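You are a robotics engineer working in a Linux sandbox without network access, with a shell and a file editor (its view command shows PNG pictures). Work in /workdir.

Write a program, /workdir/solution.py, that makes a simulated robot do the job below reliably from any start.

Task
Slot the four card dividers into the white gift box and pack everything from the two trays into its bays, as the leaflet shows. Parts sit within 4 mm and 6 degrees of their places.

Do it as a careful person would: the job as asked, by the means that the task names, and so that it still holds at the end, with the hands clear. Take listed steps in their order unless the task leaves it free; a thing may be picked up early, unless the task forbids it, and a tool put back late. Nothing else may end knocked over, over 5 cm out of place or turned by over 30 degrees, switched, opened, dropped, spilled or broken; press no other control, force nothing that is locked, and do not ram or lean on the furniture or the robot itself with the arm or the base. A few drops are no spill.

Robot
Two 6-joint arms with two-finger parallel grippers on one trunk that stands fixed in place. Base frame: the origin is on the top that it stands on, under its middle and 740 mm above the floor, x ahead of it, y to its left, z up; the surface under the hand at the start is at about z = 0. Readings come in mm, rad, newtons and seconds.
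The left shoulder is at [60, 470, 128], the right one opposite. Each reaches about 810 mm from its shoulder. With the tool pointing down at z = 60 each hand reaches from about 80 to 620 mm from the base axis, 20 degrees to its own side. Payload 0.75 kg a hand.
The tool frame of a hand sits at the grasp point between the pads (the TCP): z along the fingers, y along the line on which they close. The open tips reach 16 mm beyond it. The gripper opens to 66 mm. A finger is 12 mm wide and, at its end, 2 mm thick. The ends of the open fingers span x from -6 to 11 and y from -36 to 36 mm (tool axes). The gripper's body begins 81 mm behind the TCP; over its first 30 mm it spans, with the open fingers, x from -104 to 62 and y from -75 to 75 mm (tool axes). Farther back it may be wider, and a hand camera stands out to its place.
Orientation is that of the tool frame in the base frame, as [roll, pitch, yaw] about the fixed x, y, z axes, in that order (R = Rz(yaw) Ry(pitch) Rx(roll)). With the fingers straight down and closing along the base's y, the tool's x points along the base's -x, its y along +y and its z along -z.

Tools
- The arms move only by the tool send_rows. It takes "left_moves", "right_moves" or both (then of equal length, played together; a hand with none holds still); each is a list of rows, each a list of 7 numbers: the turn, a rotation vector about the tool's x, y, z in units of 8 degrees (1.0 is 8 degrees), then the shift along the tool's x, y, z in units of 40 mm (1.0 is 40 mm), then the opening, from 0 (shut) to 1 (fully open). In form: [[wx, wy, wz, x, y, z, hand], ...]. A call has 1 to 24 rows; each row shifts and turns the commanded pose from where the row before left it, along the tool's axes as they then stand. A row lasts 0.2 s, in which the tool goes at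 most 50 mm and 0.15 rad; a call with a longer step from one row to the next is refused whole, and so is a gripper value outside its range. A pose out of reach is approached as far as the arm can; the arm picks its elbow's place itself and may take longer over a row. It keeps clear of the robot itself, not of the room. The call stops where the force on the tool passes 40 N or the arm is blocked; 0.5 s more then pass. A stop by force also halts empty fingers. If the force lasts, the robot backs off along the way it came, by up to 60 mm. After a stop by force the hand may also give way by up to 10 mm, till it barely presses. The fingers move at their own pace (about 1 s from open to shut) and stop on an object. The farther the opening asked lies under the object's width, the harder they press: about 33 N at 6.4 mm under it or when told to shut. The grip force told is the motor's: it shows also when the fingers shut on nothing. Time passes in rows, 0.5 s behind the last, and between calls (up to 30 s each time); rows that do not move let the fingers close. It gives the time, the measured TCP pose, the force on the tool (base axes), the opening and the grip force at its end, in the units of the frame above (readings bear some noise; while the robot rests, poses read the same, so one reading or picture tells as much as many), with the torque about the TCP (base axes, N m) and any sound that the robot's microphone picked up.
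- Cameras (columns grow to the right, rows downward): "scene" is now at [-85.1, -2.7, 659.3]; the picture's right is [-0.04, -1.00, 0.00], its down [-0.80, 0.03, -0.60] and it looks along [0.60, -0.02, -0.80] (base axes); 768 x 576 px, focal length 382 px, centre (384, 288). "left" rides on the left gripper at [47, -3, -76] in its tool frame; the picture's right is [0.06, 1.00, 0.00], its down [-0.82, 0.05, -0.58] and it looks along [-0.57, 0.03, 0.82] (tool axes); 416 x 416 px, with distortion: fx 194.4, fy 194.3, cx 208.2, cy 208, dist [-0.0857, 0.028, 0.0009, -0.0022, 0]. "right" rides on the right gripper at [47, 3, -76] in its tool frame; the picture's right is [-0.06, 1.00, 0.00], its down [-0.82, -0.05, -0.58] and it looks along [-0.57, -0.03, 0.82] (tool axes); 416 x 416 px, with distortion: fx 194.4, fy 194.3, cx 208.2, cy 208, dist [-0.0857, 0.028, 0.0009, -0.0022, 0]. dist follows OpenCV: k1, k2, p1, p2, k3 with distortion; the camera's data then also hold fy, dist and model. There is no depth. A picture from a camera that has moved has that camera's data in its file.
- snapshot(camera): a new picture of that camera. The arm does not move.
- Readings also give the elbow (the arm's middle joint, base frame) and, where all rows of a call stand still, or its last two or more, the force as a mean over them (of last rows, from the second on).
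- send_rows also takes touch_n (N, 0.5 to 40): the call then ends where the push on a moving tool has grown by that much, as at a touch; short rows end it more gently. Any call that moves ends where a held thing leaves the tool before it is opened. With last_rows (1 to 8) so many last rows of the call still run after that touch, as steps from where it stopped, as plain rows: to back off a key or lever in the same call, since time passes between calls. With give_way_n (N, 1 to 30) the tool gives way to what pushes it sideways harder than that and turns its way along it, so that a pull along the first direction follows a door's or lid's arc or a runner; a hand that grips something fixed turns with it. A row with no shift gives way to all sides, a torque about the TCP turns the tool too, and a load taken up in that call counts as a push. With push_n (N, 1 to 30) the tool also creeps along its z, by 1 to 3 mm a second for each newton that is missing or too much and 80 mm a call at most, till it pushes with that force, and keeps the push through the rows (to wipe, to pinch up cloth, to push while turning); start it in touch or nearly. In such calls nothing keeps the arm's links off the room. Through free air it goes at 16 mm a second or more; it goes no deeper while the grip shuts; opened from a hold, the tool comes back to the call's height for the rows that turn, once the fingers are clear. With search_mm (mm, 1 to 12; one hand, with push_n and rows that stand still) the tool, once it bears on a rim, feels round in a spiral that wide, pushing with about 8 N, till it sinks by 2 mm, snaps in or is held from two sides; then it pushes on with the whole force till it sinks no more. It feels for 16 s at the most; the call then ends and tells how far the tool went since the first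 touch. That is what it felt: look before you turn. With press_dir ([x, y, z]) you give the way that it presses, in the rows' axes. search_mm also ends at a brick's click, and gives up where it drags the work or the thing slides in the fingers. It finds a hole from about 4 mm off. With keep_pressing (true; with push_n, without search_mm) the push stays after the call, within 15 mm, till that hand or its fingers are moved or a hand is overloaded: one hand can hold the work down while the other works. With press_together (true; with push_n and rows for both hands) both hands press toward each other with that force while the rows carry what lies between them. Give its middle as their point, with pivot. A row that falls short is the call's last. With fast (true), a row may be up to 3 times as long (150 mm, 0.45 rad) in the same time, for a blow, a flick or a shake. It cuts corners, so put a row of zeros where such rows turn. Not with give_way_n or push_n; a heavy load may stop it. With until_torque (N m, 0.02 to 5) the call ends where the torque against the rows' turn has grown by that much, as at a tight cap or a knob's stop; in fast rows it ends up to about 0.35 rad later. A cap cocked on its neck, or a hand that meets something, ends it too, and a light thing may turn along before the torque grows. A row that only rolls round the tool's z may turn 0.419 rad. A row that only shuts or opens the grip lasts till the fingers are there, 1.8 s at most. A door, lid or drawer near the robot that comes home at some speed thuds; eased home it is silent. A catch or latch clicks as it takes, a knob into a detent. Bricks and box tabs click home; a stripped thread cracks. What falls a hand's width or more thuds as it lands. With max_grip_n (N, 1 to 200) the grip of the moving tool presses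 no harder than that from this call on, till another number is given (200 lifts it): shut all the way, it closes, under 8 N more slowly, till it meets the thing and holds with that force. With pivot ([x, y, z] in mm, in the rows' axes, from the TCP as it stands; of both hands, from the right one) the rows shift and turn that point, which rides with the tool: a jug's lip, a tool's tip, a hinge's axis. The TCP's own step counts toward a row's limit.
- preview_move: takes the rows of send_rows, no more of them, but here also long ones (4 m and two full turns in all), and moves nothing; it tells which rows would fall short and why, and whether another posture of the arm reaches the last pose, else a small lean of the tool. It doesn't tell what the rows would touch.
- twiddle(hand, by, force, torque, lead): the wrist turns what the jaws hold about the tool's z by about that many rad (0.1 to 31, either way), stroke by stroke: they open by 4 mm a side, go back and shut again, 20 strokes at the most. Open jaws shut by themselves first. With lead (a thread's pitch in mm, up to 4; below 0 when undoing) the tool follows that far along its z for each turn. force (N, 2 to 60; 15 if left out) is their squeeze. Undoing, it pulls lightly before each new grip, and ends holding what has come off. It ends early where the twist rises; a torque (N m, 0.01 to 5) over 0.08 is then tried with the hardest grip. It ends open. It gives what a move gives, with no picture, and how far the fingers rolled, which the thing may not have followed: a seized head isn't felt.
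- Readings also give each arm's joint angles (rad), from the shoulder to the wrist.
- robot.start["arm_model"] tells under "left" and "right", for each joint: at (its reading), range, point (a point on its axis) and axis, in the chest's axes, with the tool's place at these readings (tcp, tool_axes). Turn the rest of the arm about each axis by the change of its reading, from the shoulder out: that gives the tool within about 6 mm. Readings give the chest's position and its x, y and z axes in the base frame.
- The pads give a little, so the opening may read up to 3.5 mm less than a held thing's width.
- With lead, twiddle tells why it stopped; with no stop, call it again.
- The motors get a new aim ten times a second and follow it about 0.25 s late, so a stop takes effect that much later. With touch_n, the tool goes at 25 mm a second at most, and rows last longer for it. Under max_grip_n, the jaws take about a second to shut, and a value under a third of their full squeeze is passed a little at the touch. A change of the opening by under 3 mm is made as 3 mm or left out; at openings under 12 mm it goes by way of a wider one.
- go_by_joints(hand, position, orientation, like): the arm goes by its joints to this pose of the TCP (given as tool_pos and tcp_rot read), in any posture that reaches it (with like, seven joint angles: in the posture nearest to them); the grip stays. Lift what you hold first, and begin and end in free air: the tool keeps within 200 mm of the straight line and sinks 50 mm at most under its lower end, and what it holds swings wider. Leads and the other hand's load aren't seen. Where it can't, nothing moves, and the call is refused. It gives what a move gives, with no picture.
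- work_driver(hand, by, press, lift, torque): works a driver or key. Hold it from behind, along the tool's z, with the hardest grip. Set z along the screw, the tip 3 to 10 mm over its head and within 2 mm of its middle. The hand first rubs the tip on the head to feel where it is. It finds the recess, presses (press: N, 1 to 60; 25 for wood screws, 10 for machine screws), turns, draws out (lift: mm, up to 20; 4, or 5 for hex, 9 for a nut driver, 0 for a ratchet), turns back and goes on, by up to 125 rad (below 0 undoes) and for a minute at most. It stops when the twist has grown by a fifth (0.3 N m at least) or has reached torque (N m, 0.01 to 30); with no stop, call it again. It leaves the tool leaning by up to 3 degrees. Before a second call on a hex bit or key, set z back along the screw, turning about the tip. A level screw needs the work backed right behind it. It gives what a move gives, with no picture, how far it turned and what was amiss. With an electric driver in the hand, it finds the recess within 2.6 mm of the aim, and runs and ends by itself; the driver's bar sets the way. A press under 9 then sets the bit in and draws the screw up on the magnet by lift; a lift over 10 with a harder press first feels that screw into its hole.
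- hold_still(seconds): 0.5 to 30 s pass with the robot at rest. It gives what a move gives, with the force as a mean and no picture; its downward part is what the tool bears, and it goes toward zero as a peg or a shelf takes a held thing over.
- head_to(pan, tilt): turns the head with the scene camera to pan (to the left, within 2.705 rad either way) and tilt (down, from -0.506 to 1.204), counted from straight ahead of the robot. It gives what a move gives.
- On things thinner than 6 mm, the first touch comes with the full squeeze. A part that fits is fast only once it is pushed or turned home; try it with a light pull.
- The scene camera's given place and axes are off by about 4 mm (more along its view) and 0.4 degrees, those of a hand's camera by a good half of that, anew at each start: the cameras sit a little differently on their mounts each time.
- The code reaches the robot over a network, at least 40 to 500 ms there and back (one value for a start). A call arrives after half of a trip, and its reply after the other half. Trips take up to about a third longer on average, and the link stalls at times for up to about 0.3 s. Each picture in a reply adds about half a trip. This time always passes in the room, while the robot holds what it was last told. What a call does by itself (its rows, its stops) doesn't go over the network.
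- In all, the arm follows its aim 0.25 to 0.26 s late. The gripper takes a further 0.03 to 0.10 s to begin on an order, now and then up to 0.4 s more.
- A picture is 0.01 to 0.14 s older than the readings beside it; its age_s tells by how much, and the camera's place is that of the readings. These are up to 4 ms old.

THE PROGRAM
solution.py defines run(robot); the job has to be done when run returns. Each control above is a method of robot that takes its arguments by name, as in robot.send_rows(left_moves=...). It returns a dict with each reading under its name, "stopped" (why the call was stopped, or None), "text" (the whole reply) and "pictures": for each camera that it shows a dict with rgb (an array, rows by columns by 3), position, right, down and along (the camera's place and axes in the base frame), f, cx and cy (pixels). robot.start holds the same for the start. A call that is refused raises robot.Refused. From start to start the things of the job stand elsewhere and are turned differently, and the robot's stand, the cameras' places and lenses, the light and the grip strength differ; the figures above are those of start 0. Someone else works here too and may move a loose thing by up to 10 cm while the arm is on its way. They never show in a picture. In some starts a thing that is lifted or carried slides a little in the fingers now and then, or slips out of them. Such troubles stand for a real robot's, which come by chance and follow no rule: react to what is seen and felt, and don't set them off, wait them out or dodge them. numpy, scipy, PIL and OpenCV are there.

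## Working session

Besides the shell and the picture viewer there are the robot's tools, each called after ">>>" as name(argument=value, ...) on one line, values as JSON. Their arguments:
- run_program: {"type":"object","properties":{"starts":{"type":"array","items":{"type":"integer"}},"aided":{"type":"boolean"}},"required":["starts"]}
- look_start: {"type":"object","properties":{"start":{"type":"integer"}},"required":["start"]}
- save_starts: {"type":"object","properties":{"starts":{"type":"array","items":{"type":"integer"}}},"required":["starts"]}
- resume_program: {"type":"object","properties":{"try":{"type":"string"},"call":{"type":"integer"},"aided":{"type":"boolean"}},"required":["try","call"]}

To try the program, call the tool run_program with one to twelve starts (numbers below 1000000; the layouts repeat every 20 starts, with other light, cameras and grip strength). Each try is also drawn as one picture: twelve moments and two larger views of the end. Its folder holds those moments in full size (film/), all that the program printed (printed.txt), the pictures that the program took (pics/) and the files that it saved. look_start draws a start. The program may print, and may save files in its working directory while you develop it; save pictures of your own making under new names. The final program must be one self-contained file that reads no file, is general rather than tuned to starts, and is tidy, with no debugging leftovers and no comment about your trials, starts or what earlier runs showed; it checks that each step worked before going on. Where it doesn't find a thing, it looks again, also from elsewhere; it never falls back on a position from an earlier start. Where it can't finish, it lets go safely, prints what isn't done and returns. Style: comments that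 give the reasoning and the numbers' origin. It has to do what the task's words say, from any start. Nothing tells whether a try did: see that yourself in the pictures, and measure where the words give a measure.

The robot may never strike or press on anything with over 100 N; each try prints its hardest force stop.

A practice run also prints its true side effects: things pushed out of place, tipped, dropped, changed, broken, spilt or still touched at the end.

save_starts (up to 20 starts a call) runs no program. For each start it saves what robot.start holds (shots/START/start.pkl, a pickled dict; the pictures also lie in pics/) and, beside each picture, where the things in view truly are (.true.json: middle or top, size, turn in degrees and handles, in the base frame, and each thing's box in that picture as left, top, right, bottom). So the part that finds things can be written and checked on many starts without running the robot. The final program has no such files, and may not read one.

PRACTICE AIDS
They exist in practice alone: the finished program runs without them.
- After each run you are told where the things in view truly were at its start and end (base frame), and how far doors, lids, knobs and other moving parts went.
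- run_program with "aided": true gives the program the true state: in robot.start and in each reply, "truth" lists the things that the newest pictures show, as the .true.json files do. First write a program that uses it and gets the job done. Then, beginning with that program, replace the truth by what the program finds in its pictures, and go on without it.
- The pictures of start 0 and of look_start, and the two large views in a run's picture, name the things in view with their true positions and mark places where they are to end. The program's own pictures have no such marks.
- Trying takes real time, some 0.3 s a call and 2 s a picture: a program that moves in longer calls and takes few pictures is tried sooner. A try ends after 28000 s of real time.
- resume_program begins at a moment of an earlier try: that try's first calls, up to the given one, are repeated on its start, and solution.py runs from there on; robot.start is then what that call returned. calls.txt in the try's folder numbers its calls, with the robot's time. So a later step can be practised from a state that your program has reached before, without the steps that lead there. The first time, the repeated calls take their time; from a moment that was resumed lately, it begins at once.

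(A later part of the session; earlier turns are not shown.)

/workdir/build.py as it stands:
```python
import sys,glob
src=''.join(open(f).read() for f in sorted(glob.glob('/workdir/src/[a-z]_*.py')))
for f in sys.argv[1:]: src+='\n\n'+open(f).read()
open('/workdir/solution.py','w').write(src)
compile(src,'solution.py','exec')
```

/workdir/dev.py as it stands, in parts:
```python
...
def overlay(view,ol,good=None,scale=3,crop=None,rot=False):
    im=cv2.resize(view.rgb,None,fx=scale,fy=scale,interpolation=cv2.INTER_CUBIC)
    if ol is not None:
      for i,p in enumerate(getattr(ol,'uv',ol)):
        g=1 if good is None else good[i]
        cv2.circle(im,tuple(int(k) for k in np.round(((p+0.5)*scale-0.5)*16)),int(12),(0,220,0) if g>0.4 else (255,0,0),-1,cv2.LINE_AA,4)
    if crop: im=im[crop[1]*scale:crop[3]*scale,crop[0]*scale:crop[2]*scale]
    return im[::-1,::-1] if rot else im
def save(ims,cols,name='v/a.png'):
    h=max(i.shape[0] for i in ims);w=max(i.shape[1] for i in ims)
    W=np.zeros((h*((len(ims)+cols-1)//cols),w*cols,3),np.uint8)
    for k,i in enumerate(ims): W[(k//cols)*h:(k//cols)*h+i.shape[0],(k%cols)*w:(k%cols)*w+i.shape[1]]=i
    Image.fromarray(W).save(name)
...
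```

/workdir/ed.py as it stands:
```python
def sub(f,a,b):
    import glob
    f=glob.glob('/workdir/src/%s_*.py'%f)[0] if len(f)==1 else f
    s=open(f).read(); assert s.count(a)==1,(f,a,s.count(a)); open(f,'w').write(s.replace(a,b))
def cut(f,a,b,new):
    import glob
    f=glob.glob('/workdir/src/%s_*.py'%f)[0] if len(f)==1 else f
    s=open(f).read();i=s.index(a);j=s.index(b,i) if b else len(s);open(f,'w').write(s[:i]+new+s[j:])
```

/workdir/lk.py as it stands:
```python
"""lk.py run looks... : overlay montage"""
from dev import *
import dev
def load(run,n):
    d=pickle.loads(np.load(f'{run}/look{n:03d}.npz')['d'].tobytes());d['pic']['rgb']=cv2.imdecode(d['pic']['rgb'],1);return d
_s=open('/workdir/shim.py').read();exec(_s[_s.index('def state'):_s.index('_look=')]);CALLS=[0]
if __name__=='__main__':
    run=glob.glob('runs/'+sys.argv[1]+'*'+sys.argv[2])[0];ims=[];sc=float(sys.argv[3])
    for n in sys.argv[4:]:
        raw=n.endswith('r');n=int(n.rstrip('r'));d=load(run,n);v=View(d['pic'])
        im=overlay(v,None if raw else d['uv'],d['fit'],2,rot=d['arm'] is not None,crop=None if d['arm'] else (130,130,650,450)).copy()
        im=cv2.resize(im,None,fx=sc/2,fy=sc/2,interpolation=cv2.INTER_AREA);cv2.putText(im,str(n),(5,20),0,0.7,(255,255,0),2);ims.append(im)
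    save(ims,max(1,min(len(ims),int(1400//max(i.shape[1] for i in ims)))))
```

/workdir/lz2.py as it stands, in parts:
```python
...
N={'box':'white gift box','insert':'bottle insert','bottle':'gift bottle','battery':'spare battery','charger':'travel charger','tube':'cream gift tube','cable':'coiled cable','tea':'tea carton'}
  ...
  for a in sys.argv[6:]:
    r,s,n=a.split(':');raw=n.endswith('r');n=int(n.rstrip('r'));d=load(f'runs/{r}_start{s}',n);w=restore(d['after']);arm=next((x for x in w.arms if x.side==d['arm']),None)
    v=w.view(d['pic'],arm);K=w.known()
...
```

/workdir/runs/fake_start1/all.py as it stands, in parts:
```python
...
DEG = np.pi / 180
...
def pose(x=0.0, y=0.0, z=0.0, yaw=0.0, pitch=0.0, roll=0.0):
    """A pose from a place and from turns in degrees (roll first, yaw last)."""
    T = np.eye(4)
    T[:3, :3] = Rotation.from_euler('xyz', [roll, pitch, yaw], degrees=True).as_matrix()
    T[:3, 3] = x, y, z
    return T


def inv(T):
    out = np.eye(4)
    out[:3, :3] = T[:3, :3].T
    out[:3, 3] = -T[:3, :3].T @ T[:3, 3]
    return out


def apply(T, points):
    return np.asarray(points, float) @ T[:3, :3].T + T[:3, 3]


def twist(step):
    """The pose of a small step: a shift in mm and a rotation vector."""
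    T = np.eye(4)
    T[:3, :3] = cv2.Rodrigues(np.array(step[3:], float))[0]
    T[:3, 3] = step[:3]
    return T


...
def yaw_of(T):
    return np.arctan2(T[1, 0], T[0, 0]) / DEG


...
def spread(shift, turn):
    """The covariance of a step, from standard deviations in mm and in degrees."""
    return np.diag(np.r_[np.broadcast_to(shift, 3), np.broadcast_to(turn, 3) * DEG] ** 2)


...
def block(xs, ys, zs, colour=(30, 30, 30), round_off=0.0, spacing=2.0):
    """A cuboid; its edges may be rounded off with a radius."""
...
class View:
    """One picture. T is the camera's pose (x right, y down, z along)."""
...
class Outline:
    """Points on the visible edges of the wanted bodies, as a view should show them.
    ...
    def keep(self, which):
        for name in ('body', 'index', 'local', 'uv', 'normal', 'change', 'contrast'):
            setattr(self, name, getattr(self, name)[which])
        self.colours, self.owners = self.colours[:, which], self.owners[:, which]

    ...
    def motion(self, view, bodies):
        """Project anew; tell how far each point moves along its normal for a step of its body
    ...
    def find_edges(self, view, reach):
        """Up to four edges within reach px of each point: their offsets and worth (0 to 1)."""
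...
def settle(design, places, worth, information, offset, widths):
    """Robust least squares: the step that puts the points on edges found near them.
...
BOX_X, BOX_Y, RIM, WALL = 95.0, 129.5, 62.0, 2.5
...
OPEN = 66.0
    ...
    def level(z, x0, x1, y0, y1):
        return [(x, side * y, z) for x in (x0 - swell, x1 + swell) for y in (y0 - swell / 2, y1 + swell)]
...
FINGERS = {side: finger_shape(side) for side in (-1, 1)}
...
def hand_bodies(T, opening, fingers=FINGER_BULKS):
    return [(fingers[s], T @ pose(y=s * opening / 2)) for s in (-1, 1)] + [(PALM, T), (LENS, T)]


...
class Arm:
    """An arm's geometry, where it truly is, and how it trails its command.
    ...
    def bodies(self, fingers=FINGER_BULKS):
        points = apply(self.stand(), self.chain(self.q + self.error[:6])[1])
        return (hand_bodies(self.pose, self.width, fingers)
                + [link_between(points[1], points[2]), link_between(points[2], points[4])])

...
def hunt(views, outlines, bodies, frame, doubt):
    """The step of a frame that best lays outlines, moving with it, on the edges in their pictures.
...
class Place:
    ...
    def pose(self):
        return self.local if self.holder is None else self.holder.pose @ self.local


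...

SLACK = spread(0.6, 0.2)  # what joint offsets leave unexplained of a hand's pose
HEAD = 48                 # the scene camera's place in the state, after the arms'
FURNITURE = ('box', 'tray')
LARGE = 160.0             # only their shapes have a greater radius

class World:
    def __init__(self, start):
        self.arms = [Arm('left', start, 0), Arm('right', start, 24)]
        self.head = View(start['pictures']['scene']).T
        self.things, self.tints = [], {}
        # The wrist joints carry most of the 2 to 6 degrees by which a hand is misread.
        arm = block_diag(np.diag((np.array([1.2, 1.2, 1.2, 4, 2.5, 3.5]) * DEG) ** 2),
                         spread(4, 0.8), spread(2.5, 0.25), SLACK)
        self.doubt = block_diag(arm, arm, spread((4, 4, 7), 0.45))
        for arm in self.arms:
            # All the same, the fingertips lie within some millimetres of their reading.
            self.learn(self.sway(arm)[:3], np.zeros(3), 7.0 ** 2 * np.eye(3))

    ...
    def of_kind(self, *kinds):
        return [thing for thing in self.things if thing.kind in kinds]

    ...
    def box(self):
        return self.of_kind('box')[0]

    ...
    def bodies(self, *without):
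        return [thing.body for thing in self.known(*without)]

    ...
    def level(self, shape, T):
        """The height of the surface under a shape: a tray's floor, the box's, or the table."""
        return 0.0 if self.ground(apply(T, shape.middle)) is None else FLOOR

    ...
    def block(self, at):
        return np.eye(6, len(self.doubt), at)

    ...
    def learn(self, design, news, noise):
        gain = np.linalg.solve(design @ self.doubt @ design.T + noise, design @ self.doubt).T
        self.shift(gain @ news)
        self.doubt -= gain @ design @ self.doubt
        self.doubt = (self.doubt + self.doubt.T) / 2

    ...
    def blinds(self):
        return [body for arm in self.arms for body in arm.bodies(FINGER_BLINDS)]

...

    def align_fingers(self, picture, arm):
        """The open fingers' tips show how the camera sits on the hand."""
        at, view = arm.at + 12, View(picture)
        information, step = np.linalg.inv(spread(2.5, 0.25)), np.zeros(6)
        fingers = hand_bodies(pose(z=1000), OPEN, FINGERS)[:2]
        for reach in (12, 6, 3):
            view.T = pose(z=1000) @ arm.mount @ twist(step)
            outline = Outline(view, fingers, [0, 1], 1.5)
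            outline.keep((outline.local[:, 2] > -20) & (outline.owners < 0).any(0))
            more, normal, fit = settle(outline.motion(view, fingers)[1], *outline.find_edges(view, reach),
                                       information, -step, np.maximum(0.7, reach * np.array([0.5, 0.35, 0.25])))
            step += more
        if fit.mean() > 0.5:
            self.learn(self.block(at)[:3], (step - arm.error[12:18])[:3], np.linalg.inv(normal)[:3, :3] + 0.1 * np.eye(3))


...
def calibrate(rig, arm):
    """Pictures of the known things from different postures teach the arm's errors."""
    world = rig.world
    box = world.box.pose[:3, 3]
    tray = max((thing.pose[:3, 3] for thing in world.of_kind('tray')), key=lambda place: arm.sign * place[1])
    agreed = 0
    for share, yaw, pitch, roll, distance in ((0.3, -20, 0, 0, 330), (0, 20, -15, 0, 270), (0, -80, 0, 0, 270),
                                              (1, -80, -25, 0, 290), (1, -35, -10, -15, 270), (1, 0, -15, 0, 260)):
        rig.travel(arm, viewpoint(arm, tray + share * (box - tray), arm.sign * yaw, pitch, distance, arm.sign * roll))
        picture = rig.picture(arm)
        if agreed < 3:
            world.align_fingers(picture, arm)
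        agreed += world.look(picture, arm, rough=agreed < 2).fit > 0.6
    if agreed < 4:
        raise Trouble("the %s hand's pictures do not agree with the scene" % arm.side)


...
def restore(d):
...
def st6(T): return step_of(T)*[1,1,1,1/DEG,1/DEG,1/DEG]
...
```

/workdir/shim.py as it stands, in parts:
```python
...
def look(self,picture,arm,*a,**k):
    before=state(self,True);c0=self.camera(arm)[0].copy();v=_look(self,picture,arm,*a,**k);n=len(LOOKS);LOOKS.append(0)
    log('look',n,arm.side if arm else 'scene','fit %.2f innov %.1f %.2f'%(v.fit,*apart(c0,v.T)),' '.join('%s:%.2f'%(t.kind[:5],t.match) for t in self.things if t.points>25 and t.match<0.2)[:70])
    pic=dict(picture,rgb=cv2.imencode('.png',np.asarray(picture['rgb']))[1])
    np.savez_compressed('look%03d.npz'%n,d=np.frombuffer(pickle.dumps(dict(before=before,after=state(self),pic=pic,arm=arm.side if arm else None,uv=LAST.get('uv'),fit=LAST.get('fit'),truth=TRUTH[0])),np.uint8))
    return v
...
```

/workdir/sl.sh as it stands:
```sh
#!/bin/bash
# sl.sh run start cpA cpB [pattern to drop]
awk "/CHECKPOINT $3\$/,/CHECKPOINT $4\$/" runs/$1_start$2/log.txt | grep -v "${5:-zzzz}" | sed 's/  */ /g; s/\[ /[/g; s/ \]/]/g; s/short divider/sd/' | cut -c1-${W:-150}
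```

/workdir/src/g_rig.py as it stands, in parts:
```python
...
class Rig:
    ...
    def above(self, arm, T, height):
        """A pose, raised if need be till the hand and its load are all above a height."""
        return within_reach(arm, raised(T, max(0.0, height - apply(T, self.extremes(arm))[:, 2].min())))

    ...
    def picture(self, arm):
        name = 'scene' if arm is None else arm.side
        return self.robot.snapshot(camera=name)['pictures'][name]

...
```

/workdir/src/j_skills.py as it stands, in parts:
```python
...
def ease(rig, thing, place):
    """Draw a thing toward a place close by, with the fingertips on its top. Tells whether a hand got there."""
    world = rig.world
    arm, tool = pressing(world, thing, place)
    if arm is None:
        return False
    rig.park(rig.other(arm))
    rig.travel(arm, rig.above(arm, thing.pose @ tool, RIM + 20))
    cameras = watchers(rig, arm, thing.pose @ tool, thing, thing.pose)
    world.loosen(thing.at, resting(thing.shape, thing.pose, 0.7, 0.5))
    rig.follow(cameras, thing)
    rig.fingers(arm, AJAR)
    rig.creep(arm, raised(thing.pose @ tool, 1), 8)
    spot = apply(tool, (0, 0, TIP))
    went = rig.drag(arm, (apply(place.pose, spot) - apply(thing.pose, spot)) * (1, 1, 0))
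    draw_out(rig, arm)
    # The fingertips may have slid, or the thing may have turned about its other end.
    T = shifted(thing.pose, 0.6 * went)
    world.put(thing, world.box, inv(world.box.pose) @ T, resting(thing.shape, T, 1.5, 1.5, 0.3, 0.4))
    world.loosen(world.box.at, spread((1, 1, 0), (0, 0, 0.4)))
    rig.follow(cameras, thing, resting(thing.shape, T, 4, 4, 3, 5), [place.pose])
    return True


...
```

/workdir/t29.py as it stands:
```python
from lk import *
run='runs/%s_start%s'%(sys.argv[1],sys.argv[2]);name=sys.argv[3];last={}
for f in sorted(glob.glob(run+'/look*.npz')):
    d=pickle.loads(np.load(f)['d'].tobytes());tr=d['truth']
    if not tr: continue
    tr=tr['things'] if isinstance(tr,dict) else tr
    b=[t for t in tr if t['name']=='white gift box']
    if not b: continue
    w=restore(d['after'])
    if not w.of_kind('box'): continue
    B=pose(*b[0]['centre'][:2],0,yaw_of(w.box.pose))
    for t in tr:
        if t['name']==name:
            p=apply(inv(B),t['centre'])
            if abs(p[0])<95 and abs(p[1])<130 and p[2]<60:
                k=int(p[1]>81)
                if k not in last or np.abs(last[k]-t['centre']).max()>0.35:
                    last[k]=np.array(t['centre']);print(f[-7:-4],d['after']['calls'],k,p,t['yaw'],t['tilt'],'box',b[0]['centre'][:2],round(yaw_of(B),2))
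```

View /workdir/v/a.png

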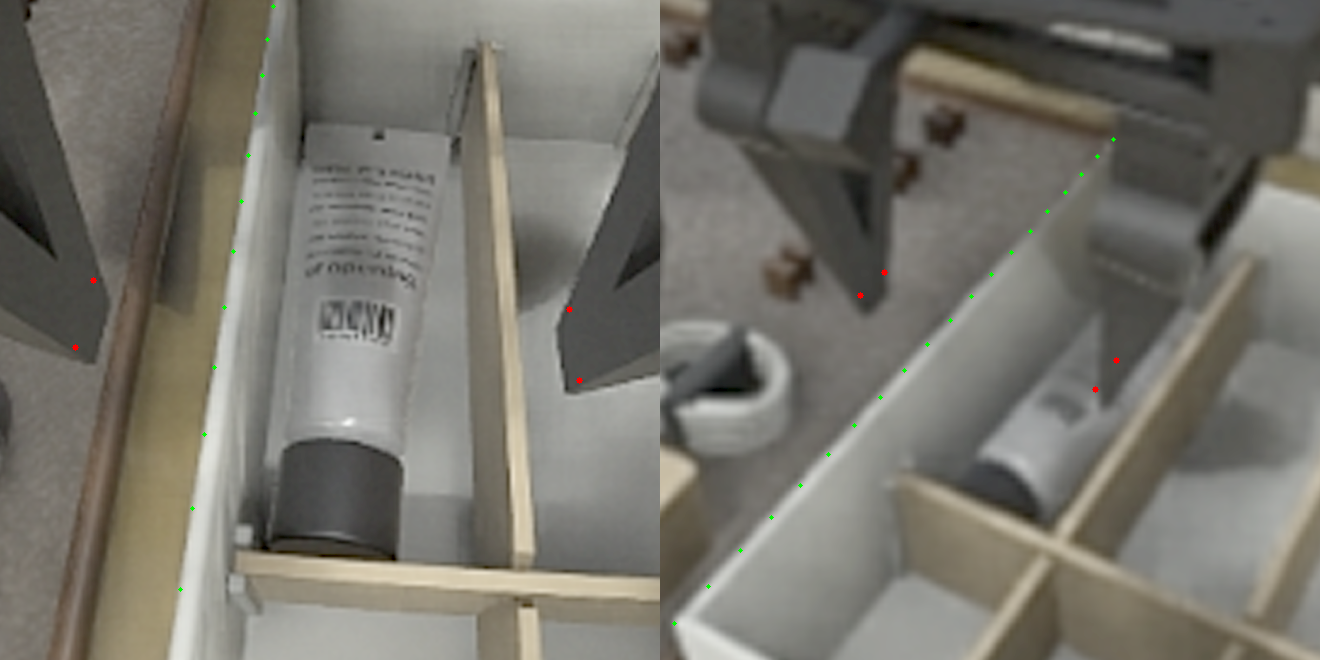

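```bash
cd /workdir && cat > t45.py <<'EOF'
from lk import *
def align(pics,arm,show=None):
    view=View(dict(pics[0],rgb=np.mean([p['rgb'] for p in pics],0)))
    doubt=spread((2.5,2.5,4),0.25);fingers = hand_bodies(pose(z=1000), OPEN, FINGERS)[:2]
    def outline_at(step):
        view.T = pose(z=1000) @ arm.mount @ twist(step)
        outline = Outline(view, fingers, [0, 1], 1.5)
        outline.keep((outline.local[:, 2] > -20) & (outline.owners < 0).any(0));return outline
    o=outline_at(np.zeros(6));step=-hunt([view],[o],fingers,view.T,doubt);s0=step.copy()
    for reach in (6,3,2):
        o=outline_at(step)
        more, normal, fit = settle(o.motion(view, fingers)[1], *o.find_edges(view, reach), np.linalg.inv(doubt), -step, np.maximum(0.7, reach * np.array([0.5, 0.35, 0.25])))
        step += more
    if show is not None:
        view.T=pose(z=1000) @ arm.mount @ twist(step);o.motion(view,fingers);view.rgb=np.clip(255*(view.rgb/255.)**0.7,0,255).astype(np.uint8);show.append(overlay(view,o.uv,fit,3,rot=True,crop=(0,140,416,300)))
    return s0[:3],step[:3],step[3:]/DEG,round(fit.mean(),2)
if __name__=='__main__':
  ims=[]
  for run in sorted(glob.glob('runs/021*')+glob.glob('runs/018*')+glob.glob('runs/016*')):
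    fs=sorted(glob.glob(run+'/look*.npz'))
    if len(fs)<20: continue
    D=[load(run,n) for n in list(range(16))+list(range(16,len(fs),3))]
    st=pickle.load(open('shots/%s/start.pkl'%run.split('start')[1],'rb'))
    for k,side in enumerate(('left','right')):
        P=[d['pic'] for d in D if d['arm']==side and d['after']['arms'][k]['width']>65];arm=Arm(side,st,0)
        print(run[5:],side[0],'old',D[15]['after']['arms'][k]['error'][12:15],'end',D[-1]['after']['arms'][k]['error'][12:15],'six',*align(P[:6],arm,ims if run.endswith('021_start6') else None)[1:],'all',*align(P,arm)[1::2])
  save(ims,1)
EOF
rm -f v/a.png; python3 t45.py | sed 's/  */ /g; s/\[ /[/g'
```

```text
016_start0 l old [1.87 3.63 -2.1 ] end [2.24 3.82 -1.63] six [1.82 3.63 -2.1 ] [0.05 0.03 -0. ] 0.98 all [1.8 3.73 -2.33] 0.97
016_start0 r old [-1.96 -0.97 -0.09] end [-1.6 -1.12 0.23] six [-2. -1.08 -0.21] [0.11 -0.11 0.11] 0.98 all [-2. -1. -0.51] 0.98
016_start1 l old [-0.48 0.62 2.76] end [-0.62 0.85 3.1 ] six [-0.43 0.58 2.82] [0.09 0.04 -0.08] 0.98 all [-0.46 0.63 2.71] 0.98
016_start1 r old [2.05 3.09 5.03] end [2.23 2.91 5.2 ] six [2.08 3.01 4.99] [0.05 -0.09 0.22] 0.97 all [2.11 3.09 4.77] 0.97
016_start10 l old [3.91 1. 1.03] end [4.3 1.1 1.51] six [3.81 0.99 1.01] [0.08 0.07 -0.19] 0.98 all [3.82 1.04 0.79] 0.98
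016_start10 r old [-0.81 -0.9 -2.06] end [-0.76 -0.96 -1.74] six [-0.79 -0.91 -2.27] [0.12 -0.07 0.13] 0.97 all [-0.77 -0.91 -2.43] 0.98
016_start19 l old [2.5 1.98 0.62] end [2.66 2.12 1.01] six [2.51 1.91 0.46] [0.06 0.09 -0.21] 0.98 all [2.5 1.97 0.29] 0.98
016_start19 r old [-0.21 1.9 -0.02] end [-0.13 1.78 0.35] six [-0.12 1.85 -0.22] [0.05 -0.01 0.02] 0.98 all [-0.1 1.88 -0.31] 0.98
016_start3 l old [1.83 0.26 0.07] end [1.64 0.26 0.4 ] six [1.95 0.24 0.09] [0.12 0.12 -0.18] 0.97 all [1.93 0.27 -0.08] 0.97
016_start3 r old [0.13 -0.42 -5.02] end [0.11 -0.5 -4.68] six [0.29 -0.54 -5.24] [0.15 -0.01 0.22] 0.97 all [0.35 -0.48 -5.36] 0.97
016_start4 l old [1.92 1.29 -0.68] end [2.13 1.31 -0.39] six [1.99 1.28 -0.68] [-0. 0.06 0.07] 0.98 all [2.02 1.37 -0.99] 0.98
016_start4 r old [-1.41 1.32 -0.3 ] end [-1.19 1.08 0.02] six [-1.43 1.3 -0.47] [0.01 -0.11 0.22] 0.98 all [-1.42 1.33 -0.52] 0.98
016_start6 l old [1.06 -0.33 3.85] end [1.36 -0.86 2.01] six [3.66 3.4 -5.83] [-0.02 0.1 -0.04] 0.98 all [3.67 3.47 -6.13] 0.98
016_start6 r old [-0.7 1.95 -0.94] end [-0.58 2.13 -0.52] six [-0.68 1.94 -1.15] [0.03 -0.02 -0.16] 0.98 all [-0.66 2. -1.25] 0.98
016_start7 l old [2.24 3.24 -0.71] end [2.54 3.19 -0.45] six [2.22 3.21 -0.79] [0.01 0.04 -0.07] 0.98 all [2.23 3.28 -1.01] 0.98
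016_start7 r old [-2.26 1.17 -0.99] end [-2.31 1.27 -0.63] six [-2.22 1.11 -1.12] [0.01 -0.07 0.15] 0.98 all [-2.19 1.19 -1.32] 0.98
016_start8 l old [-1.11 3.17 1.59] end [-0.97 3.37 2.16] six [-1.07 3.16 1.62] [0.06 -0.02 0.1 ] 0.98 all [-1.1 3.22 1.37] 0.98
016_start8 r old [0.49 -0.01 2.05] end [0.53 -0.05 2.43] six [0.48 -0.11 1.97] [0.08 -0.05 0.14] 0.98 all [0.51 -0.02 1.65] 0.98
016_start9 l old [0.15 -0.76 6.85] end [0.31 -0.66 7.11] six [0.23 -0.82 7.18] [0.01 0.05 -0.06] 0.98 all [0.21 -0.76 7.04] 0.98
016_start9 r old [0.72 -0.43 0.47] end [0.65 -0.55 0.73] six [0.76 -0.5 0.45] [0.06 -0.01 0.2 ] 0.98 all [0.82 -0.4 0.12] 0.97
018_start1 l old [-0.51 0.58 2.79] end [-0.53 0.66 3.25] six [-0.45 0.58 2.83] [0.09 0.05 -0.08] 0.98 all [-0.42 0.67 2.55] 0.98
018_start1 r old [2.04 3.07 5.01] end [2.21 3.04 5.09] six [2.08 3. 5. ] [0.05 -0.09 0.22] 0.97 all [2.08 3.11 4.68] 0.97
018_start2 l old [1.74 -0.22 1.77] end [2.01 -0.06 2.22] six [1.82 -0.29 1.8 ] [0.02 0.06 -0.1 ] 0.98 all [1.8 -0.21 1.5 ] 0.98
018_start2 r old [1.18 -0.51 0.02] end [1.17 -0.52 0.54] six [1.2 -0.59 -0.14] [0.04 0.01 -0.24] 0.98 all [1.19 -0.5 -0.47] 0.98
021_start3 l old [1.99 0.34 0.1 ] end [1.75 0.36 0.51] six [1.95 0.24 0.07] [0.12 0.12 -0.18] 0.97 all [1.92 0.3 -0.13] 0.97
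021_start3 r old [0.21 -0.47 -5.11] end [0.2 -0.49 -4.8 ] six [0.3 -0.54 -5.25] [0.15 -0.02 0.23] 0.97 all [0.34 -0.48 -5.49] 0.97
021_start4 l old [2. 1.31 -0.62] end [2.07 1.12 -0.14] six [2.01 1.28 -0.68] [-0. 0.05 0.07] 0.98 all [2. 1.42 -1.12] 0.98
021_start4 r old [-1.39 1.32 -0.35] end [-1.26 1.21 -0.03] six [-1.44 1.3 -0.47] [0.01 -0.11 0.22] 0.98 all [-1.41 1.33 -0.57] 0.98
021_start5 l old [1.96 -0.38 -1.26] end [1.94 -0.42 -0.76] six [1.96 -0.38 -1.2 ] [0.11 0.06 -0.04] 0.98 all [1.93 -0.3 -1.56] 0.98
021_start5 r old [-1.16 1.38 5.03] end [-0.87 1.2 5.39] six [-1.13 1.31 5.01] [0.04 -0.11 0.25] 0.98 all [-1.1 1.35 4.87] 0.98
021_start6 l old [1.33 -0.29 3.77] end [2.62 0.11 -0.43] six [3.67 3.4 -5.83] [-0.02 0.1 -0.05] 0.98 all [3.65 3.48 -6.14] 0.98
021_start6 r old [-0.63 1.97 -0.98] end [-0.67 1.99 -0.58] six [-0.68 1.94 -1.15] [0.03 -0.02 -0.16] 0.98 all [-0.67 2. -1.31] 0.98
```

View /workdir/v/a.png

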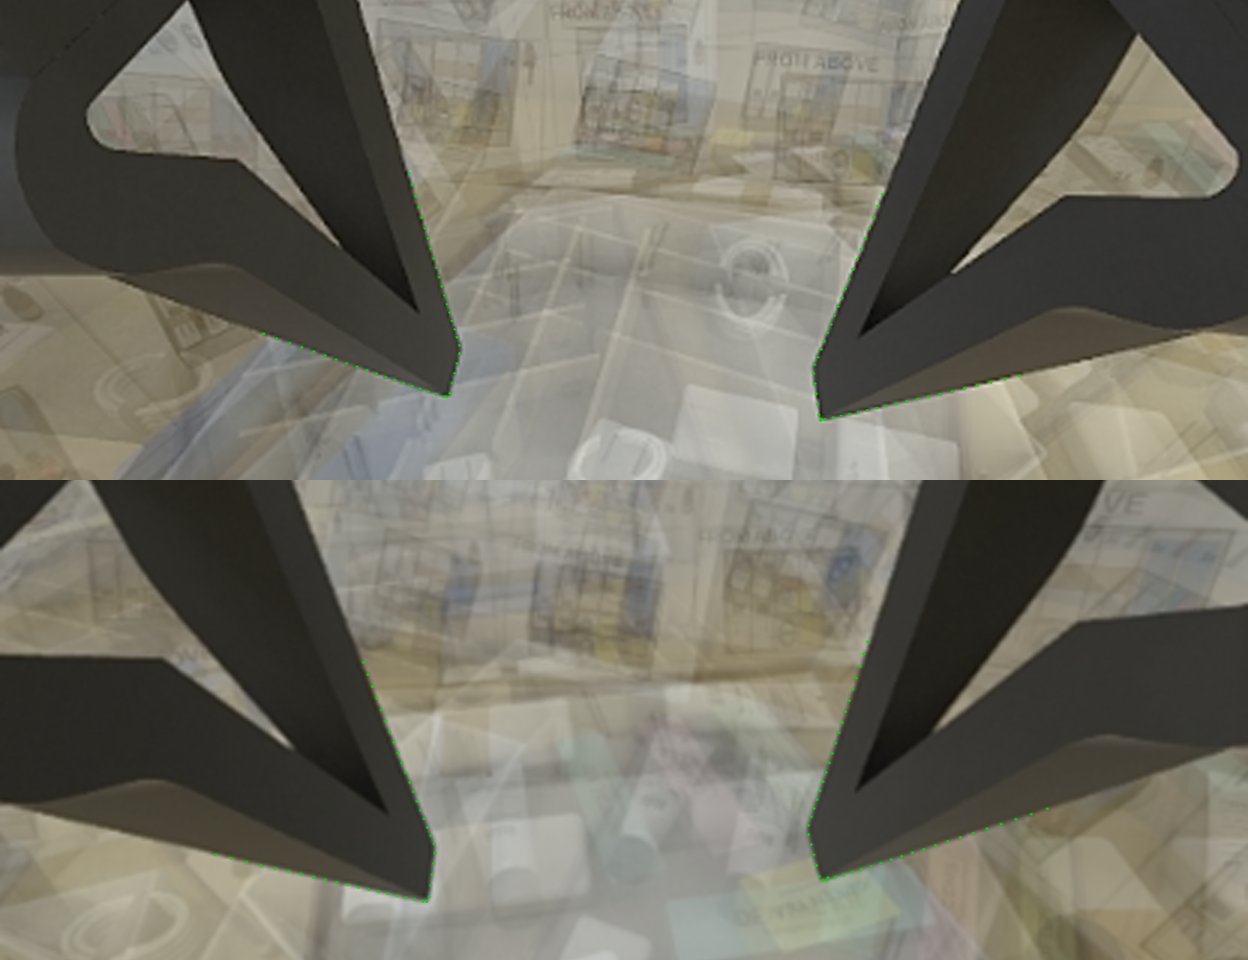

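```bash
cd /workdir && cat > e41.py <<'EOF'
from ed import *
cut('f',"    def align_fingers",None,'''    def align_fingers(self, pictures, arm):
        """The open fingers' tips show how the camera sits on the hand. Tells whether they were made out.

        In the mean of several pictures the fingers stay sharp while the background fades.
        """
        view = View(dict(pictures[0], rgb=np.mean([picture['rgb'] for picture in pictures], axis=0)))
        fingers, step = hand_bodies(pose(z=1000), OPEN, FINGERS)[:2], np.zeros(6)
        for reach in (None, 6, 3, 2):
            view.T = pose(z=1000) @ arm.mount @ twist(step)
            outline = Outline(view, fingers, [0, 1], 1.5)
            outline.keep((outline.local[:, 2] > -20) & (outline.owners < 0).any(0))
            if reach is None:
                step -= hunt([view], [outline], fingers, view.T, MOUNT)
                continue
            more, normal, fit = settle(outline.motion(view, fingers)[1], *outline.find_edges(view, reach),
                                       np.linalg.inv(MOUNT), -step, np.maximum(0.7, reach * np.array([0.5, 0.35, 0.25])))
            step += more
        if fit.mean() > 0.85:
            self.learn(self.block(arm.at + 12), step - arm.error[12:18], np.linalg.inv(normal) + spread(0.3, 0.1))
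        return fit.mean() > 0.85
''')
sub('f',"""SLACK = spread(0.6, 0.2)  # what joint offsets leave unexplained of a hand's pose
HEAD = 48                 # the""","""SLACK = spread(0.6, 0.2)             # what joint offsets leave unexplained of a hand's pose
MOUNT = spread((2.5, 2.5, 4), 0.25)  # how far a hand's camera sits from its given place
HEAD = 48                            # the""")
sub('f',"LARGE = 160.0             #","LARGE = 160.0                        #")
sub('f',"spread(4, 0.8), spread(2.5, 0.25), SLACK","spread(4, 0.8), MOUNT, SLACK")
sub('h',"    agreed = 0\n","    pictures, aligned, agreed = [rig.picture(arm)], 0, 0\n")
sub('h',"""        picture = rig.picture(arm)
        if agreed < 3:
            world.align_fingers(picture, arm)
        agreed += world.look(picture, arm, rough=agreed < 2).fit > 0.6
    if agreed < 4:""","""        pictures.append(rig.picture(arm))
        aligned += world.align_fingers(pictures, arm)
        agreed += world.look(pictures[-1], arm, rough=agreed < 2).fit > 0.6
    if agreed < 4 or not aligned:""")
sub('j',"rig.above(arm, thing.pose @ tool, RIM + 20)","rig.above(arm, thing.pose @ tool, RIM + 30)")
EOF
python3 e41.py; python3 build.py shim.py; for s in 3 4 5; do echo -- $s; ./sl.sh 021 $s 16 17 "route" | awk '/take battery right/,0' | awk '/release/,0' | grep -v "inspect" | sed 's/follow batte//; s/look //; s/^\[\([0-9]*\) [0-9]*s\]/\1/' | awk '/innov/{printf "%s%s %s %s %s| ",$2,substr($3,1,1),$5,$7,$8;next}{print}' | head -9; done; python3 t29.py 021 3 'bottle insert'; python3 t29.py 021 5 'bottle insert'; grep -h "FINAL ins" runs/021*/log.txt
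```

```text
-- 3
1154 release [0. 0. 1. -4. 0. -0.] bottom 4.2 at [33.2 -108.2 4.]
344r 0.84 0.3 0.18| 345l 0.76 0.8 0.12| 1158  0.73/203 on 0.80 TRUE [34.1 -105.7 128.9] yaw 0 tilt 4 est [34.1 -107.1 127.7]
346r 0.84 0.2 0.04| 347l 0.78 0.1 0.02| 1163  0.75/200 on 0.80 TRUE [31.3 -106.9 104.9] yaw 0 tilt 3 est [31.8 -108.4 103.8]
348r 0.85 0.3 0.08| 349l 0.78 0.1 0.02| 1167  0.81/200 on 0.81 TRUE [31.9 -102.8 105.9] yaw 1 tilt 1 est [32.5 -105.3 104.7]
350r 0.84 0.3 0.10| 351l 0.78 0.0 0.04| 1174  0.73/198 on 0.81 TRUE [31.1 -103.8 76.8] yaw 0 tilt 1 est [31.8 -106.4 75.7]
352r 0.78 0.6 0.10| 353l 0.78 0.1 0.02| 1182  0.49/170 on 0.79 TRUE [32.5 -105.6 39.8] yaw 0 tilt 0 est [32.8 -107.9 37.5]
354r 0.79 0.2 0.07| 355l 0.78 0.0 0.03| 1187  0.48/169 on 0.80 TRUE [32.4 -104.6 38.8] yaw 0 tilt 0 est [32.9 -107.1 36.6]
1189 opened TRUE [32.4 -104.5 35.8] yaw 0 tilt 0 est [32.5 -106. 37.]
356r 0.83 0.5 0.07| 357l 0.79 0.1 0.02| 1194  0.55/160 on 0.80 TRUE [32.5 -104.5 35.9] yaw 0 tilt 0 est [32.9 -104.9 35.1]
-- 4
1195 release [-0. 0. 1. -4. 0. 0.] bottom 4.3 at [33.2 -108.2 4.]
352r 0.86 0.4 0.11| 353l 0.79 0.8 0.04| 1199  0.68/195 on 0.83 TRUE [32. -104.9 128.9] yaw 0 tilt 5 est [33. -106.3 127.8]
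1199 release [0. 0. 1. -4. 0. 0.] bottom 4.2 at [33.2 -108.2 4.]
354r 0.88 0.2 0.04| 355l 0.82 0.1 0.03| 1204  0.78/194 on 0.85 TRUE [31.9 -104.9 103.9] yaw 0 tilt 3 est [33.3 -106.2 103.3]
356r 0.87 0.4 0.07| 357l 0.82 0.0 0.03| 1211  0.72/191 on 0.85 TRUE [32. -104.9 77.9] yaw 0 tilt 2 est [33.1 -106.1 77.]
358r 0.79 0.3 0.08| 359l 0.82 0.1 0.03| 1218  0.49/162 on 0.83 TRUE [33. -104.8 38.8] yaw 0 tilt 1 est [33.8 -106.1 37.1]
1220 opened TRUE [33. -104.8 35.8] yaw 0 tilt 0 est [34.7 -106.7 36.7]
360r 0.84 0.4 0.08| 361l 0.82 0.0 0.04| 1225  0.47/163 on 0.82 TRUE [33. -104.8 35.8] yaw 0 tilt 0 est [33.5 -107. 35.5]
1225 PLACED battery 0.47/163 [0.1 1.2 -0.5 0. 0.3 -3.3]
-- 5
1130 release [-0. 0. 1. -4. 0. 0.] bottom 4.4 at [33.2 -108.2 4.]
340r 0.88 0.3 0.13| 341l 0.76 0.8 0.15| 1134  0.73/194 on 0.82 TRUE [33.9 -105.5 129.6] yaw 0 tilt 4 est [33.4 -107.4 128.5]
1134 release [0. 0. 1. -4. 0. 0.] bottom 4.4 at [33.2 -108.2 4.]
342r 0.88 0.3 0.04| 343l 0.77 0.1 0.02| 1139  0.73/193 on 0.82 TRUE [33.9 -104.5 102.6] yaw 0 tilt 3 est [33.7 -106.6 101.8]
344r 0.86 0.4 0.08| 345l 0.77 0.0 0.03| 1144  0.67/190 on 0.81 TRUE [34.1 -103.4 77.6] yaw 0 tilt 2 est [34.2 -106. 76.1]
346r 0.75 0.2 0.17| 347l 0.77 0.1 0.04| 1151  0.43/164 on 0.79 TRUE [33.2 -103.3 39.6] yaw 0 tilt 1 est [33.5 -105.7 38.]
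1153 opened TRUE [33.2 -103.3 35.6] yaw 0 tilt 0 est [33.5 -105.5 37.3]
348r 0.85 0.3 0.07| 349l 0.77 0.1 0.03| 1158  0.54/166 on 0.80 TRUE [33.2 -103.3 35.6] yaw 0 tilt 0 est [30.5 -103.9 35.5]
1158 PLACED battery 0.54/166 [-2.4 4.3 -0.5 0.1 -0.7 -0.1]
204 643 0 [-59.73 -93.81  59.  ] -95.0 1 box [336.0, -69.0] -5.21
206 648 0 [-58.79 -93.69  46.  ] -95.0 1 box [336.0, -69.0] -5.18
208 656 0 [-60.07 -91.71  19.  ] -95.0 0 box [336.0, -70.0] -5.11
210 663 0 [-61.03 -91.83  19.  ] -95.0 0 box [336.0, -70.0] -5.13
229 734 0 [-61.19 -92.66  19.  ] -95.0 0 box [337.0, -69.0] -4.98
390 1307 0 [-59.77 -92.85  19.  ] -94.0 0 box [337.0, -69.0] -5.24
392 1314 0 [-58.7 -92.8  19. ] -95.0 0 box [337.0, -69.0] -5.29
407 1359 0 [-58.74 -91.84  19.  ] -96.0 0 box [337.0, -69.0] -5.32
409 1366 0 [-57.6  -92.78  19.  ] -97.0 0 box [337.0, -69.0] -5.35
204 633 0 [-60.17 -93.25  59.  ] -89.0 1 box [334.0, -40.0] 0.72
206 638 0 [-61.33 -93.14  46.  ] -89.0 1 box [334.0, -40.0] 0.81
208 646 0 [-61.29 -93.17  19.  ] -89.0 0 box [334.0, -40.0] 0.79
227 719 0 [-60.32 -93.16  19.  ] -89.0 0 box [334.0, -40.0] 0.81
281 922 0 [-61.11 -93.28  19.  ] -89.0 0 box [334.0, -39.0] 0.68
315 1050 0 [-59.86 -92.45  19.  ] -89.0 0 box [333.0, -39.0] 0.53
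400 1323 0 [-58.46 -91.71  19.  ] -90.0 0 box [333.0, -39.0] 0.29
[1378 2132s] FINAL insert [-58.8 -92.1   3.9   0.1  -0.5  -0.7] 0.80
[1411 2236s] FINAL insert [-59.  -92.    3.9   0.2  -0.7  -0.9] 0.85
[1391 2365s] FINAL insert [-59.  -91.6   3.9   0.4  -0.8  -0.5] 0.81
[1549 2396s] FINAL insert [-59.5 -91.6   3.9  -0.   -0.3  -0.5] 0.69
```

```bash
cd /workdir && for s in 1 2; do ./sl.sh 018 $s 16 18 | grep "release\|opened\|PLACED\|take batt"; done;  for s in 3 4 5; do ./sl.sh 021 $s 17 18 | grep "release\|opened\|PLACED\|take batt" | tail -4; done; ./sl.sh 021 3 18 19 "look\|route"
```

```text
[880 1385s] == take battery left [284.6 305.6 36.2] grip [0. 0. 66.] [0. 0. 0.]
[892 1404s] release [0. 0. 0. 0. 0. 0.] bottom 0.0 at [125. 0. 0.]
[902 1417s] opened TRUE [-212.7 44.6 32.4] yaw 0 tilt 0 est [-213.4 44.2 31.7]
[906 1422s] PLACED battery 0.93/110 [-0.7 0.1 -0.5 -0.3 0.4 0.]
[907 1427s] == take battery right [124.5 0.2 31.5] grip [0. 0. 66.] [0. 0. 0.]
[924 1456s] == take battery right [124.9 0. 32.] grip [0. 0. 66.] [0. 0. 0.]
[936 1476s] release [0. 0. 0.7 -4. -0. -0.] bottom 3.5 at [33.2 -108.2 4.]
[958 1507s] opened TRUE [33.7 -106.5 36.3] yaw 0 tilt 2 est [33.7 -106.6 36.2]
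[962 1512s] PLACED battery 0.33/120 [-2.6 -0.4 0.8 3.5 -0.7 0.1]
[963 1517s] == take battery left [285.5 362.4 36.] grip [0. 0. 66.] [0. 0. 0.]
[975 1534s] release [0. 0. 0. 0. 0. 0.] bottom 0.0 at [125. 0. 0.]
[985 1547s] opened TRUE [-214.7 43.6 32.3] yaw 0 tilt 0 est [-213.8 44.1 33.5]
[989 1552s] PLACED battery 0.95/111 [-1.8 -0.5 -0.4 -0.3 0.2 -0.1]
[990 1557s] == take battery right [123.3 -0.3 31.6] grip [0. 0. 66.] [0. 0. 0.]
[1002 1577s] release [0. 0. 0.7 -4. -0. 0.] bottom 3.7 at [33.2 -76.2 4.]
[1025 1608s] opened TRUE [34.3 -73.4 36.3] yaw 0 tilt 2 est [33.7 -73.7 37.9]
[1029 1613s] PLACED battery 0.63/97 [0.3 -0.5 0.6 -1.2 -4.4 0.]
[915 1590s] == take battery left [272.3 310.4 36.4] grip [0. 0. 66.] [0. 0. 0.]
[927 1610s] release [0. 0. 0. 0. 0. 0.] bottom 0.0 at [125. 0. 0.]
[935 1622s] opened TRUE [-199.6 43.7 31.8] yaw 0 tilt 0 est [-198.8 45. 30.8]
[939 1628s] PLACED battery 0.87/110 [-0.9 0.4 -0.5 -0.4 0.2 0.2]
[940 1633s] == take battery right [124.2 0.6 31.5] grip [0. 0. 66.] [0. 0. 0.]
[951 1652s] release [0. 0. 0.7 -4. 0. -0.] bottom 3.4 at [33.2 -108.2 4.]
[970 1683s] opened TRUE [33.1 -106.3 36.3] yaw 0 tilt 2 est [33.3 -105.8 36.7]
[974 1688s] PLACED battery 0.62/109 [-0.3 0.6 -1.4 -0.1 0.2 0.2]
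[975 1694s] == take battery left [270.1 366.8 36.4] grip [0. 0. 66.] [0. 0. 0.]
[988 1715s] release [0. 0. 0. 0. 0. 0.] bottom 0.0 at [125. 0. 0.]
[996 1727s] opened TRUE [-200.7 44.3 31.7] yaw 0 tilt 0 est [-200.3 44.9 31.1]
[1000 1732s] PLACED battery 0.87/110 [-1.3 0.3 -0.5 -0.3 0.2 0.]
[1001 1738s] == take battery right [123.8 0.5 31.5] grip [0. 0. 66.] [0. 0. 0.]
[1013 1758s] release [-0. 0. 1.4 -4. 0. -0.] bottom 4.2 at [33.2 -76.2 4.]
[1035 1794s] opened TRUE [33.7 -75.1 36.3] yaw 0 tilt 2 est [34.2 -74.9 37.9]
[1039 1800s] PLACED battery 0.79/112 [-1.1 -1.7 -0.6 -0.9 1.4 -0.5]
[1226 1915s] == take battery right [126.5 -1. 31.8] grip [0. 0. 66.] [0. 0. 0.]
[1239 1934s] release [-0.1 -0.1 15.2 0. 0. 0.] bottom 19.2 at [33.2 -75.2 4.]
[1261 1964s] opened TRUE [32.1 -76.4 35.9] yaw 0 tilt 0 est [32.6 -75.9 52.2]
[1266 1969s] PLACED battery 0.50/133 [-1.2 -0.6 -0.2 -0. 0.1 0.2]
[1255 2008s] == take battery right [125. 0.4 31.8] grip [0. 0. 66.] [0. 0. 0.]
[1268 2029s] release [-0. -0. 15.8 0. 0. 0.] bottom 19.9 at [33.2 -74.7 4.]
[1289 2059s] opened TRUE [33. -75.7 35.9] yaw 0 tilt 0 est [33.7 -75.2 51.5]
[1294 2064s] PLACED battery 0.56/137 [0.7 -0.8 -0.1 0.1 -0.1 -1.4]
[1232 2112s] == take battery right [125.4 0.7 31.7] grip [0. 0. 66.] [0. 0. 0.]
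[1245 2133s] release [-0.1 -0. 15.8 0. 0. 0.] bottom 20.0 at [33.2 -76.2 4.]
[1267 2167s] opened TRUE [33.6 -75.2 35.7] yaw 0 tilt 0 est [34.2 -76.9 52.6]
[1272 2172s] PLACED battery 0.59/142 [-2.9 1.2 0.1 -0.1 -0.3 0.2]
[1266 1969s] CHECKPOINT 18
[1267 1975s] == take bottle right [250. -427.8 48.3] grip [0. 0. 84.] [0. 0. 0.]
[1269 1978s] follow bottl 0.71/106 on 0.82 TRUE [-50.4 -362.1 44.9] yaw 4 tilt 0 est [-52.3 -361.4 47.2]
[1275 1985s] follow bottl 0.73/128 on 0.83 TRUE [-50.5 -362.1 44.9] yaw 4 tilt 0 est [-52.4 -361.3 47.1]
[1279 1991s] follow bottl 0.69/146 on 0.79 TRUE [-50.4 -362.1 45.] yaw 4 tilt 0 est [-52.5 -361.2 47.]
[1280 1993s] gripped 19.5 23.2 [0.3 -0.1 0.3 0. 0.2 0.1]
[1282 1997s] release [0. 0. 0. 0. 0. 0.] bottom 4.2 at [0. -16.1 0.]
[1286 2005s] follow bottl 0.47/244 on 0.72 TRUE [-62.9 -106.4 130.6] yaw 0 tilt 1 est [-64. -106.3 132.2]
[1286 2005s] inspect z 90.2 off [-4.1 2.6 0.4 -0.4 1.7 0.2] miss 4.1 slid 1.3 inhand [-0.7 -0.1 0.9]
[1291 2012s] follow bottl 0.48/237 on 0.72 TRUE [-60.4 -110.2 108.6] yaw 0 tilt 1 est [-62.1 -110. 109.4]
[1291 2012s] inspect z 67.6 off [-1.3 -1.3 0.1 -0.3 0.8 -0.2] miss 1.4 slid 0.5 inhand [-1. 0.2 1.3]
[1297 2019s] follow bottl 0.47/228 on 0.75 TRUE [-60.4 -110.1 90.6] yaw 0 tilt 2 est [-61.9 -109.2 91.]
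[1297 2019s] inspect z 49.4 off [-0.9 -0.6 0.1 -0.3 0.4 -0.1] miss 0.9 slid 0.3 inhand [-1.1 0.4 1.5]
[1302 2024s] follow bottl 0.53/200 on 0.75 TRUE [-59.4 -110. 78.6] yaw 0 tilt 2 est [-60.8 -109.1 79.4]
[1302 2024s] inspect z 37.8 off [0.6 -0.6 0. -0.1 0. -0.] miss 0.7 slid 0.2 inhand [-1.3 0.6 1.5]
[1307 2030s] follow bottl 0.52/186 on 0.73 TRUE [-60.5 -109. 66.6] yaw 0 tilt 2 est [-61.1 -108.6 67.5]
[1307 2030s] inspect z 25.8 off [0.2 0. 0.1 -0.1 -0.3 -0.] miss 0.2 slid 0.5 inhand [-1.4 0.7 1.3]
[1314 2039s] follow bottl 0.42/152 on 0.72 TRUE [-59.4 -108.9 45.6] yaw 0 tilt 1 est [-60.2 -108.3 46.3]
[1314 2039s] inspect z 4.6 off [0.5 0.2 0.1 0.2 -0.3 0.2] miss 0.6 slid 0.1 inhand [-1.4 0.7 1.3]
[1316 2042s] opened TRUE [-58.4 -108.8 45.6] yaw 0 tilt 0 est [-60.2 -108.1 46.3]
[1321 2047s] follow bottl 0.43/157 on 0.70 TRUE [-58.4 -108.8 45.5] yaw 0 tilt 0 est [-58.3 -108.8 46.]
[1321 2047s] PLACED bottle 0.43/157 [1.6 -0.3 0.1 0. -0. 0.]
[1321 2047s] CHECKPOINT 19
```

```bash
cd /workdir && cat > lz3.py <<'EOF'
"""lz3.py kind size run:start:look[r]... : zoom on a resting thing with its outline at the TRUE pose"""
from lk import *
from lz2 import N
def true_pose(d,w,t):
    tr=d['truth'];tr=tr['things'] if isinstance(tr,dict) else tr
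    c=[x for x in tr or [] if x['name']==N.get(t.kind,t.kind)];b=[x for x in tr or [] if x['name']==N['box']]
    if not c: return None
    x=min(c,key=lambda x:np.linalg.norm(x['centre']-t.middle));p=np.array(x['centre'])-((b[0]['centre']-w.box.middle) if b else 0)
    if np.linalg.norm(p-t.middle)>12 or x['tilt']>3 or not b: return None
    yaw=yaw_of(t.pose)+(x['yaw']+180-yaw_of(t.pose))%180-90
    return pose(p[0],p[1],w.level(t.shape,t.pose)+(apply(t.holder.pose,t.local[:3,3]*(1,1,0))[2] if isinstance(t.holder,Thing) and t.holder.kind in FURNITURE else 0),yaw)
if __name__=='__main__':
  kind,size=sys.argv[1].replace('_',' '),int(sys.argv[2]);ims=[]
  for a in sys.argv[3:]:
    r,s,n=a.split(':');raw=n.endswith('r');n=int(n.rstrip('r'));d=load(f'runs/{r}_start{s}',n);w=restore(d['after']);arm=next((x for x in w.arms if x.side==d['arm']),None)
    v=w.view(d['pic'],arm);t=max(w.of_kind(kind),key=lambda t:t.points+1000*isinstance(t.holder,Arm));T=None if isinstance(t.holder,Arm) else true_pose(d,w,t)
    if T is None: T=t.pose
    print(a,st6(inv(T)@t.pose),T[2,3])
    B=[(t.shape,T)]+w.bodies(t)+w.blinds();o=Outline(v,B,[0],2.0);o.motion(v,B);p,wo=o.find_edges(v,2.0);fit=(wo*np.exp(-0.5*(p/0.9)**2)).max(1)
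    lo,hi=o.uv.min(0),o.uv.max(0);c=(lo+hi)/2;h=(hi-lo).max()/2+10;k=size/(2*h)
    im=cv2.warpAffine(v.rgb,np.array([[k,0,-(c[0]-h)*k],[0,k,-(c[1]-h)*k]]),(size,size),flags=cv2.INTER_CUBIC)
    im=np.clip(255*(im/255.)**0.7,0,255).astype(np.uint8)
    for q,g in zip([] if raw else o.uv,fit): cv2.circle(im,tuple(int(x) for x in np.round((q-c+h)*k*16)),18,(0,220,0) if g>0.4 else (255,0,0),-1,cv2.LINE_AA,4)
    im=im[::-1,::-1].copy() if arm else im;cv2.putText(im,f'{s}:{n}',(5,20),0,0.6,(255,255,0),2);ims.append(im)
  save(ims,max(1,min(len(ims),1400//size)))
EOF
./sl.sh 021 3 18 19 | grep look | awk '{printf "%s%s ",$4,substr($5,1,1)}'; echo; ./sl.sh 021 3 12 14 | grep "look\|==" | awk '{printf "%s%s ",$4,substr($5,1,1)}'; rm -f v/a.png; python3 lz3.py bottle 460 021:3:379 021:3:381 021:3:384 021:3:385 021:3:394 021:3:395
```

```text
379r 380r 381r 382r 383l 384r 385l 386r 387l 388r 389l 390r 391l 392r 393l 394r 395l 
takec 269l 270l 271l 272l 273l 274l 275l takec 276r 277r 278r 279r 280l 281r 282l 283r 284l 285r 286l 287r 288l taket 289r 290r 291r 292r 293l 294r 295l 296r 297l 298r 299l 300r 301l 302r 303l 021:3:379 [-2.24  0.02  0.37 -0.34 -0.13  0.21] 4.918608627081303
021:3:381 [-2.01  1.04  1.45  0.05 -0.    0.21] 4.5582349263179545
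021:3:384 [0. 0. 0. 0. 0. 0.] 67.55987177020731
021:3:385 [0. 0. 0. 0. 0. 0.] 67.83041734361947
021:3:394 [ 0.05 -0.    0.42 -0.09 -0.08 -0.43] 4.0
021:3:395 [ 0.13 -0.06  0.45 -0.09 -0.09 -0.42] 4.0
```

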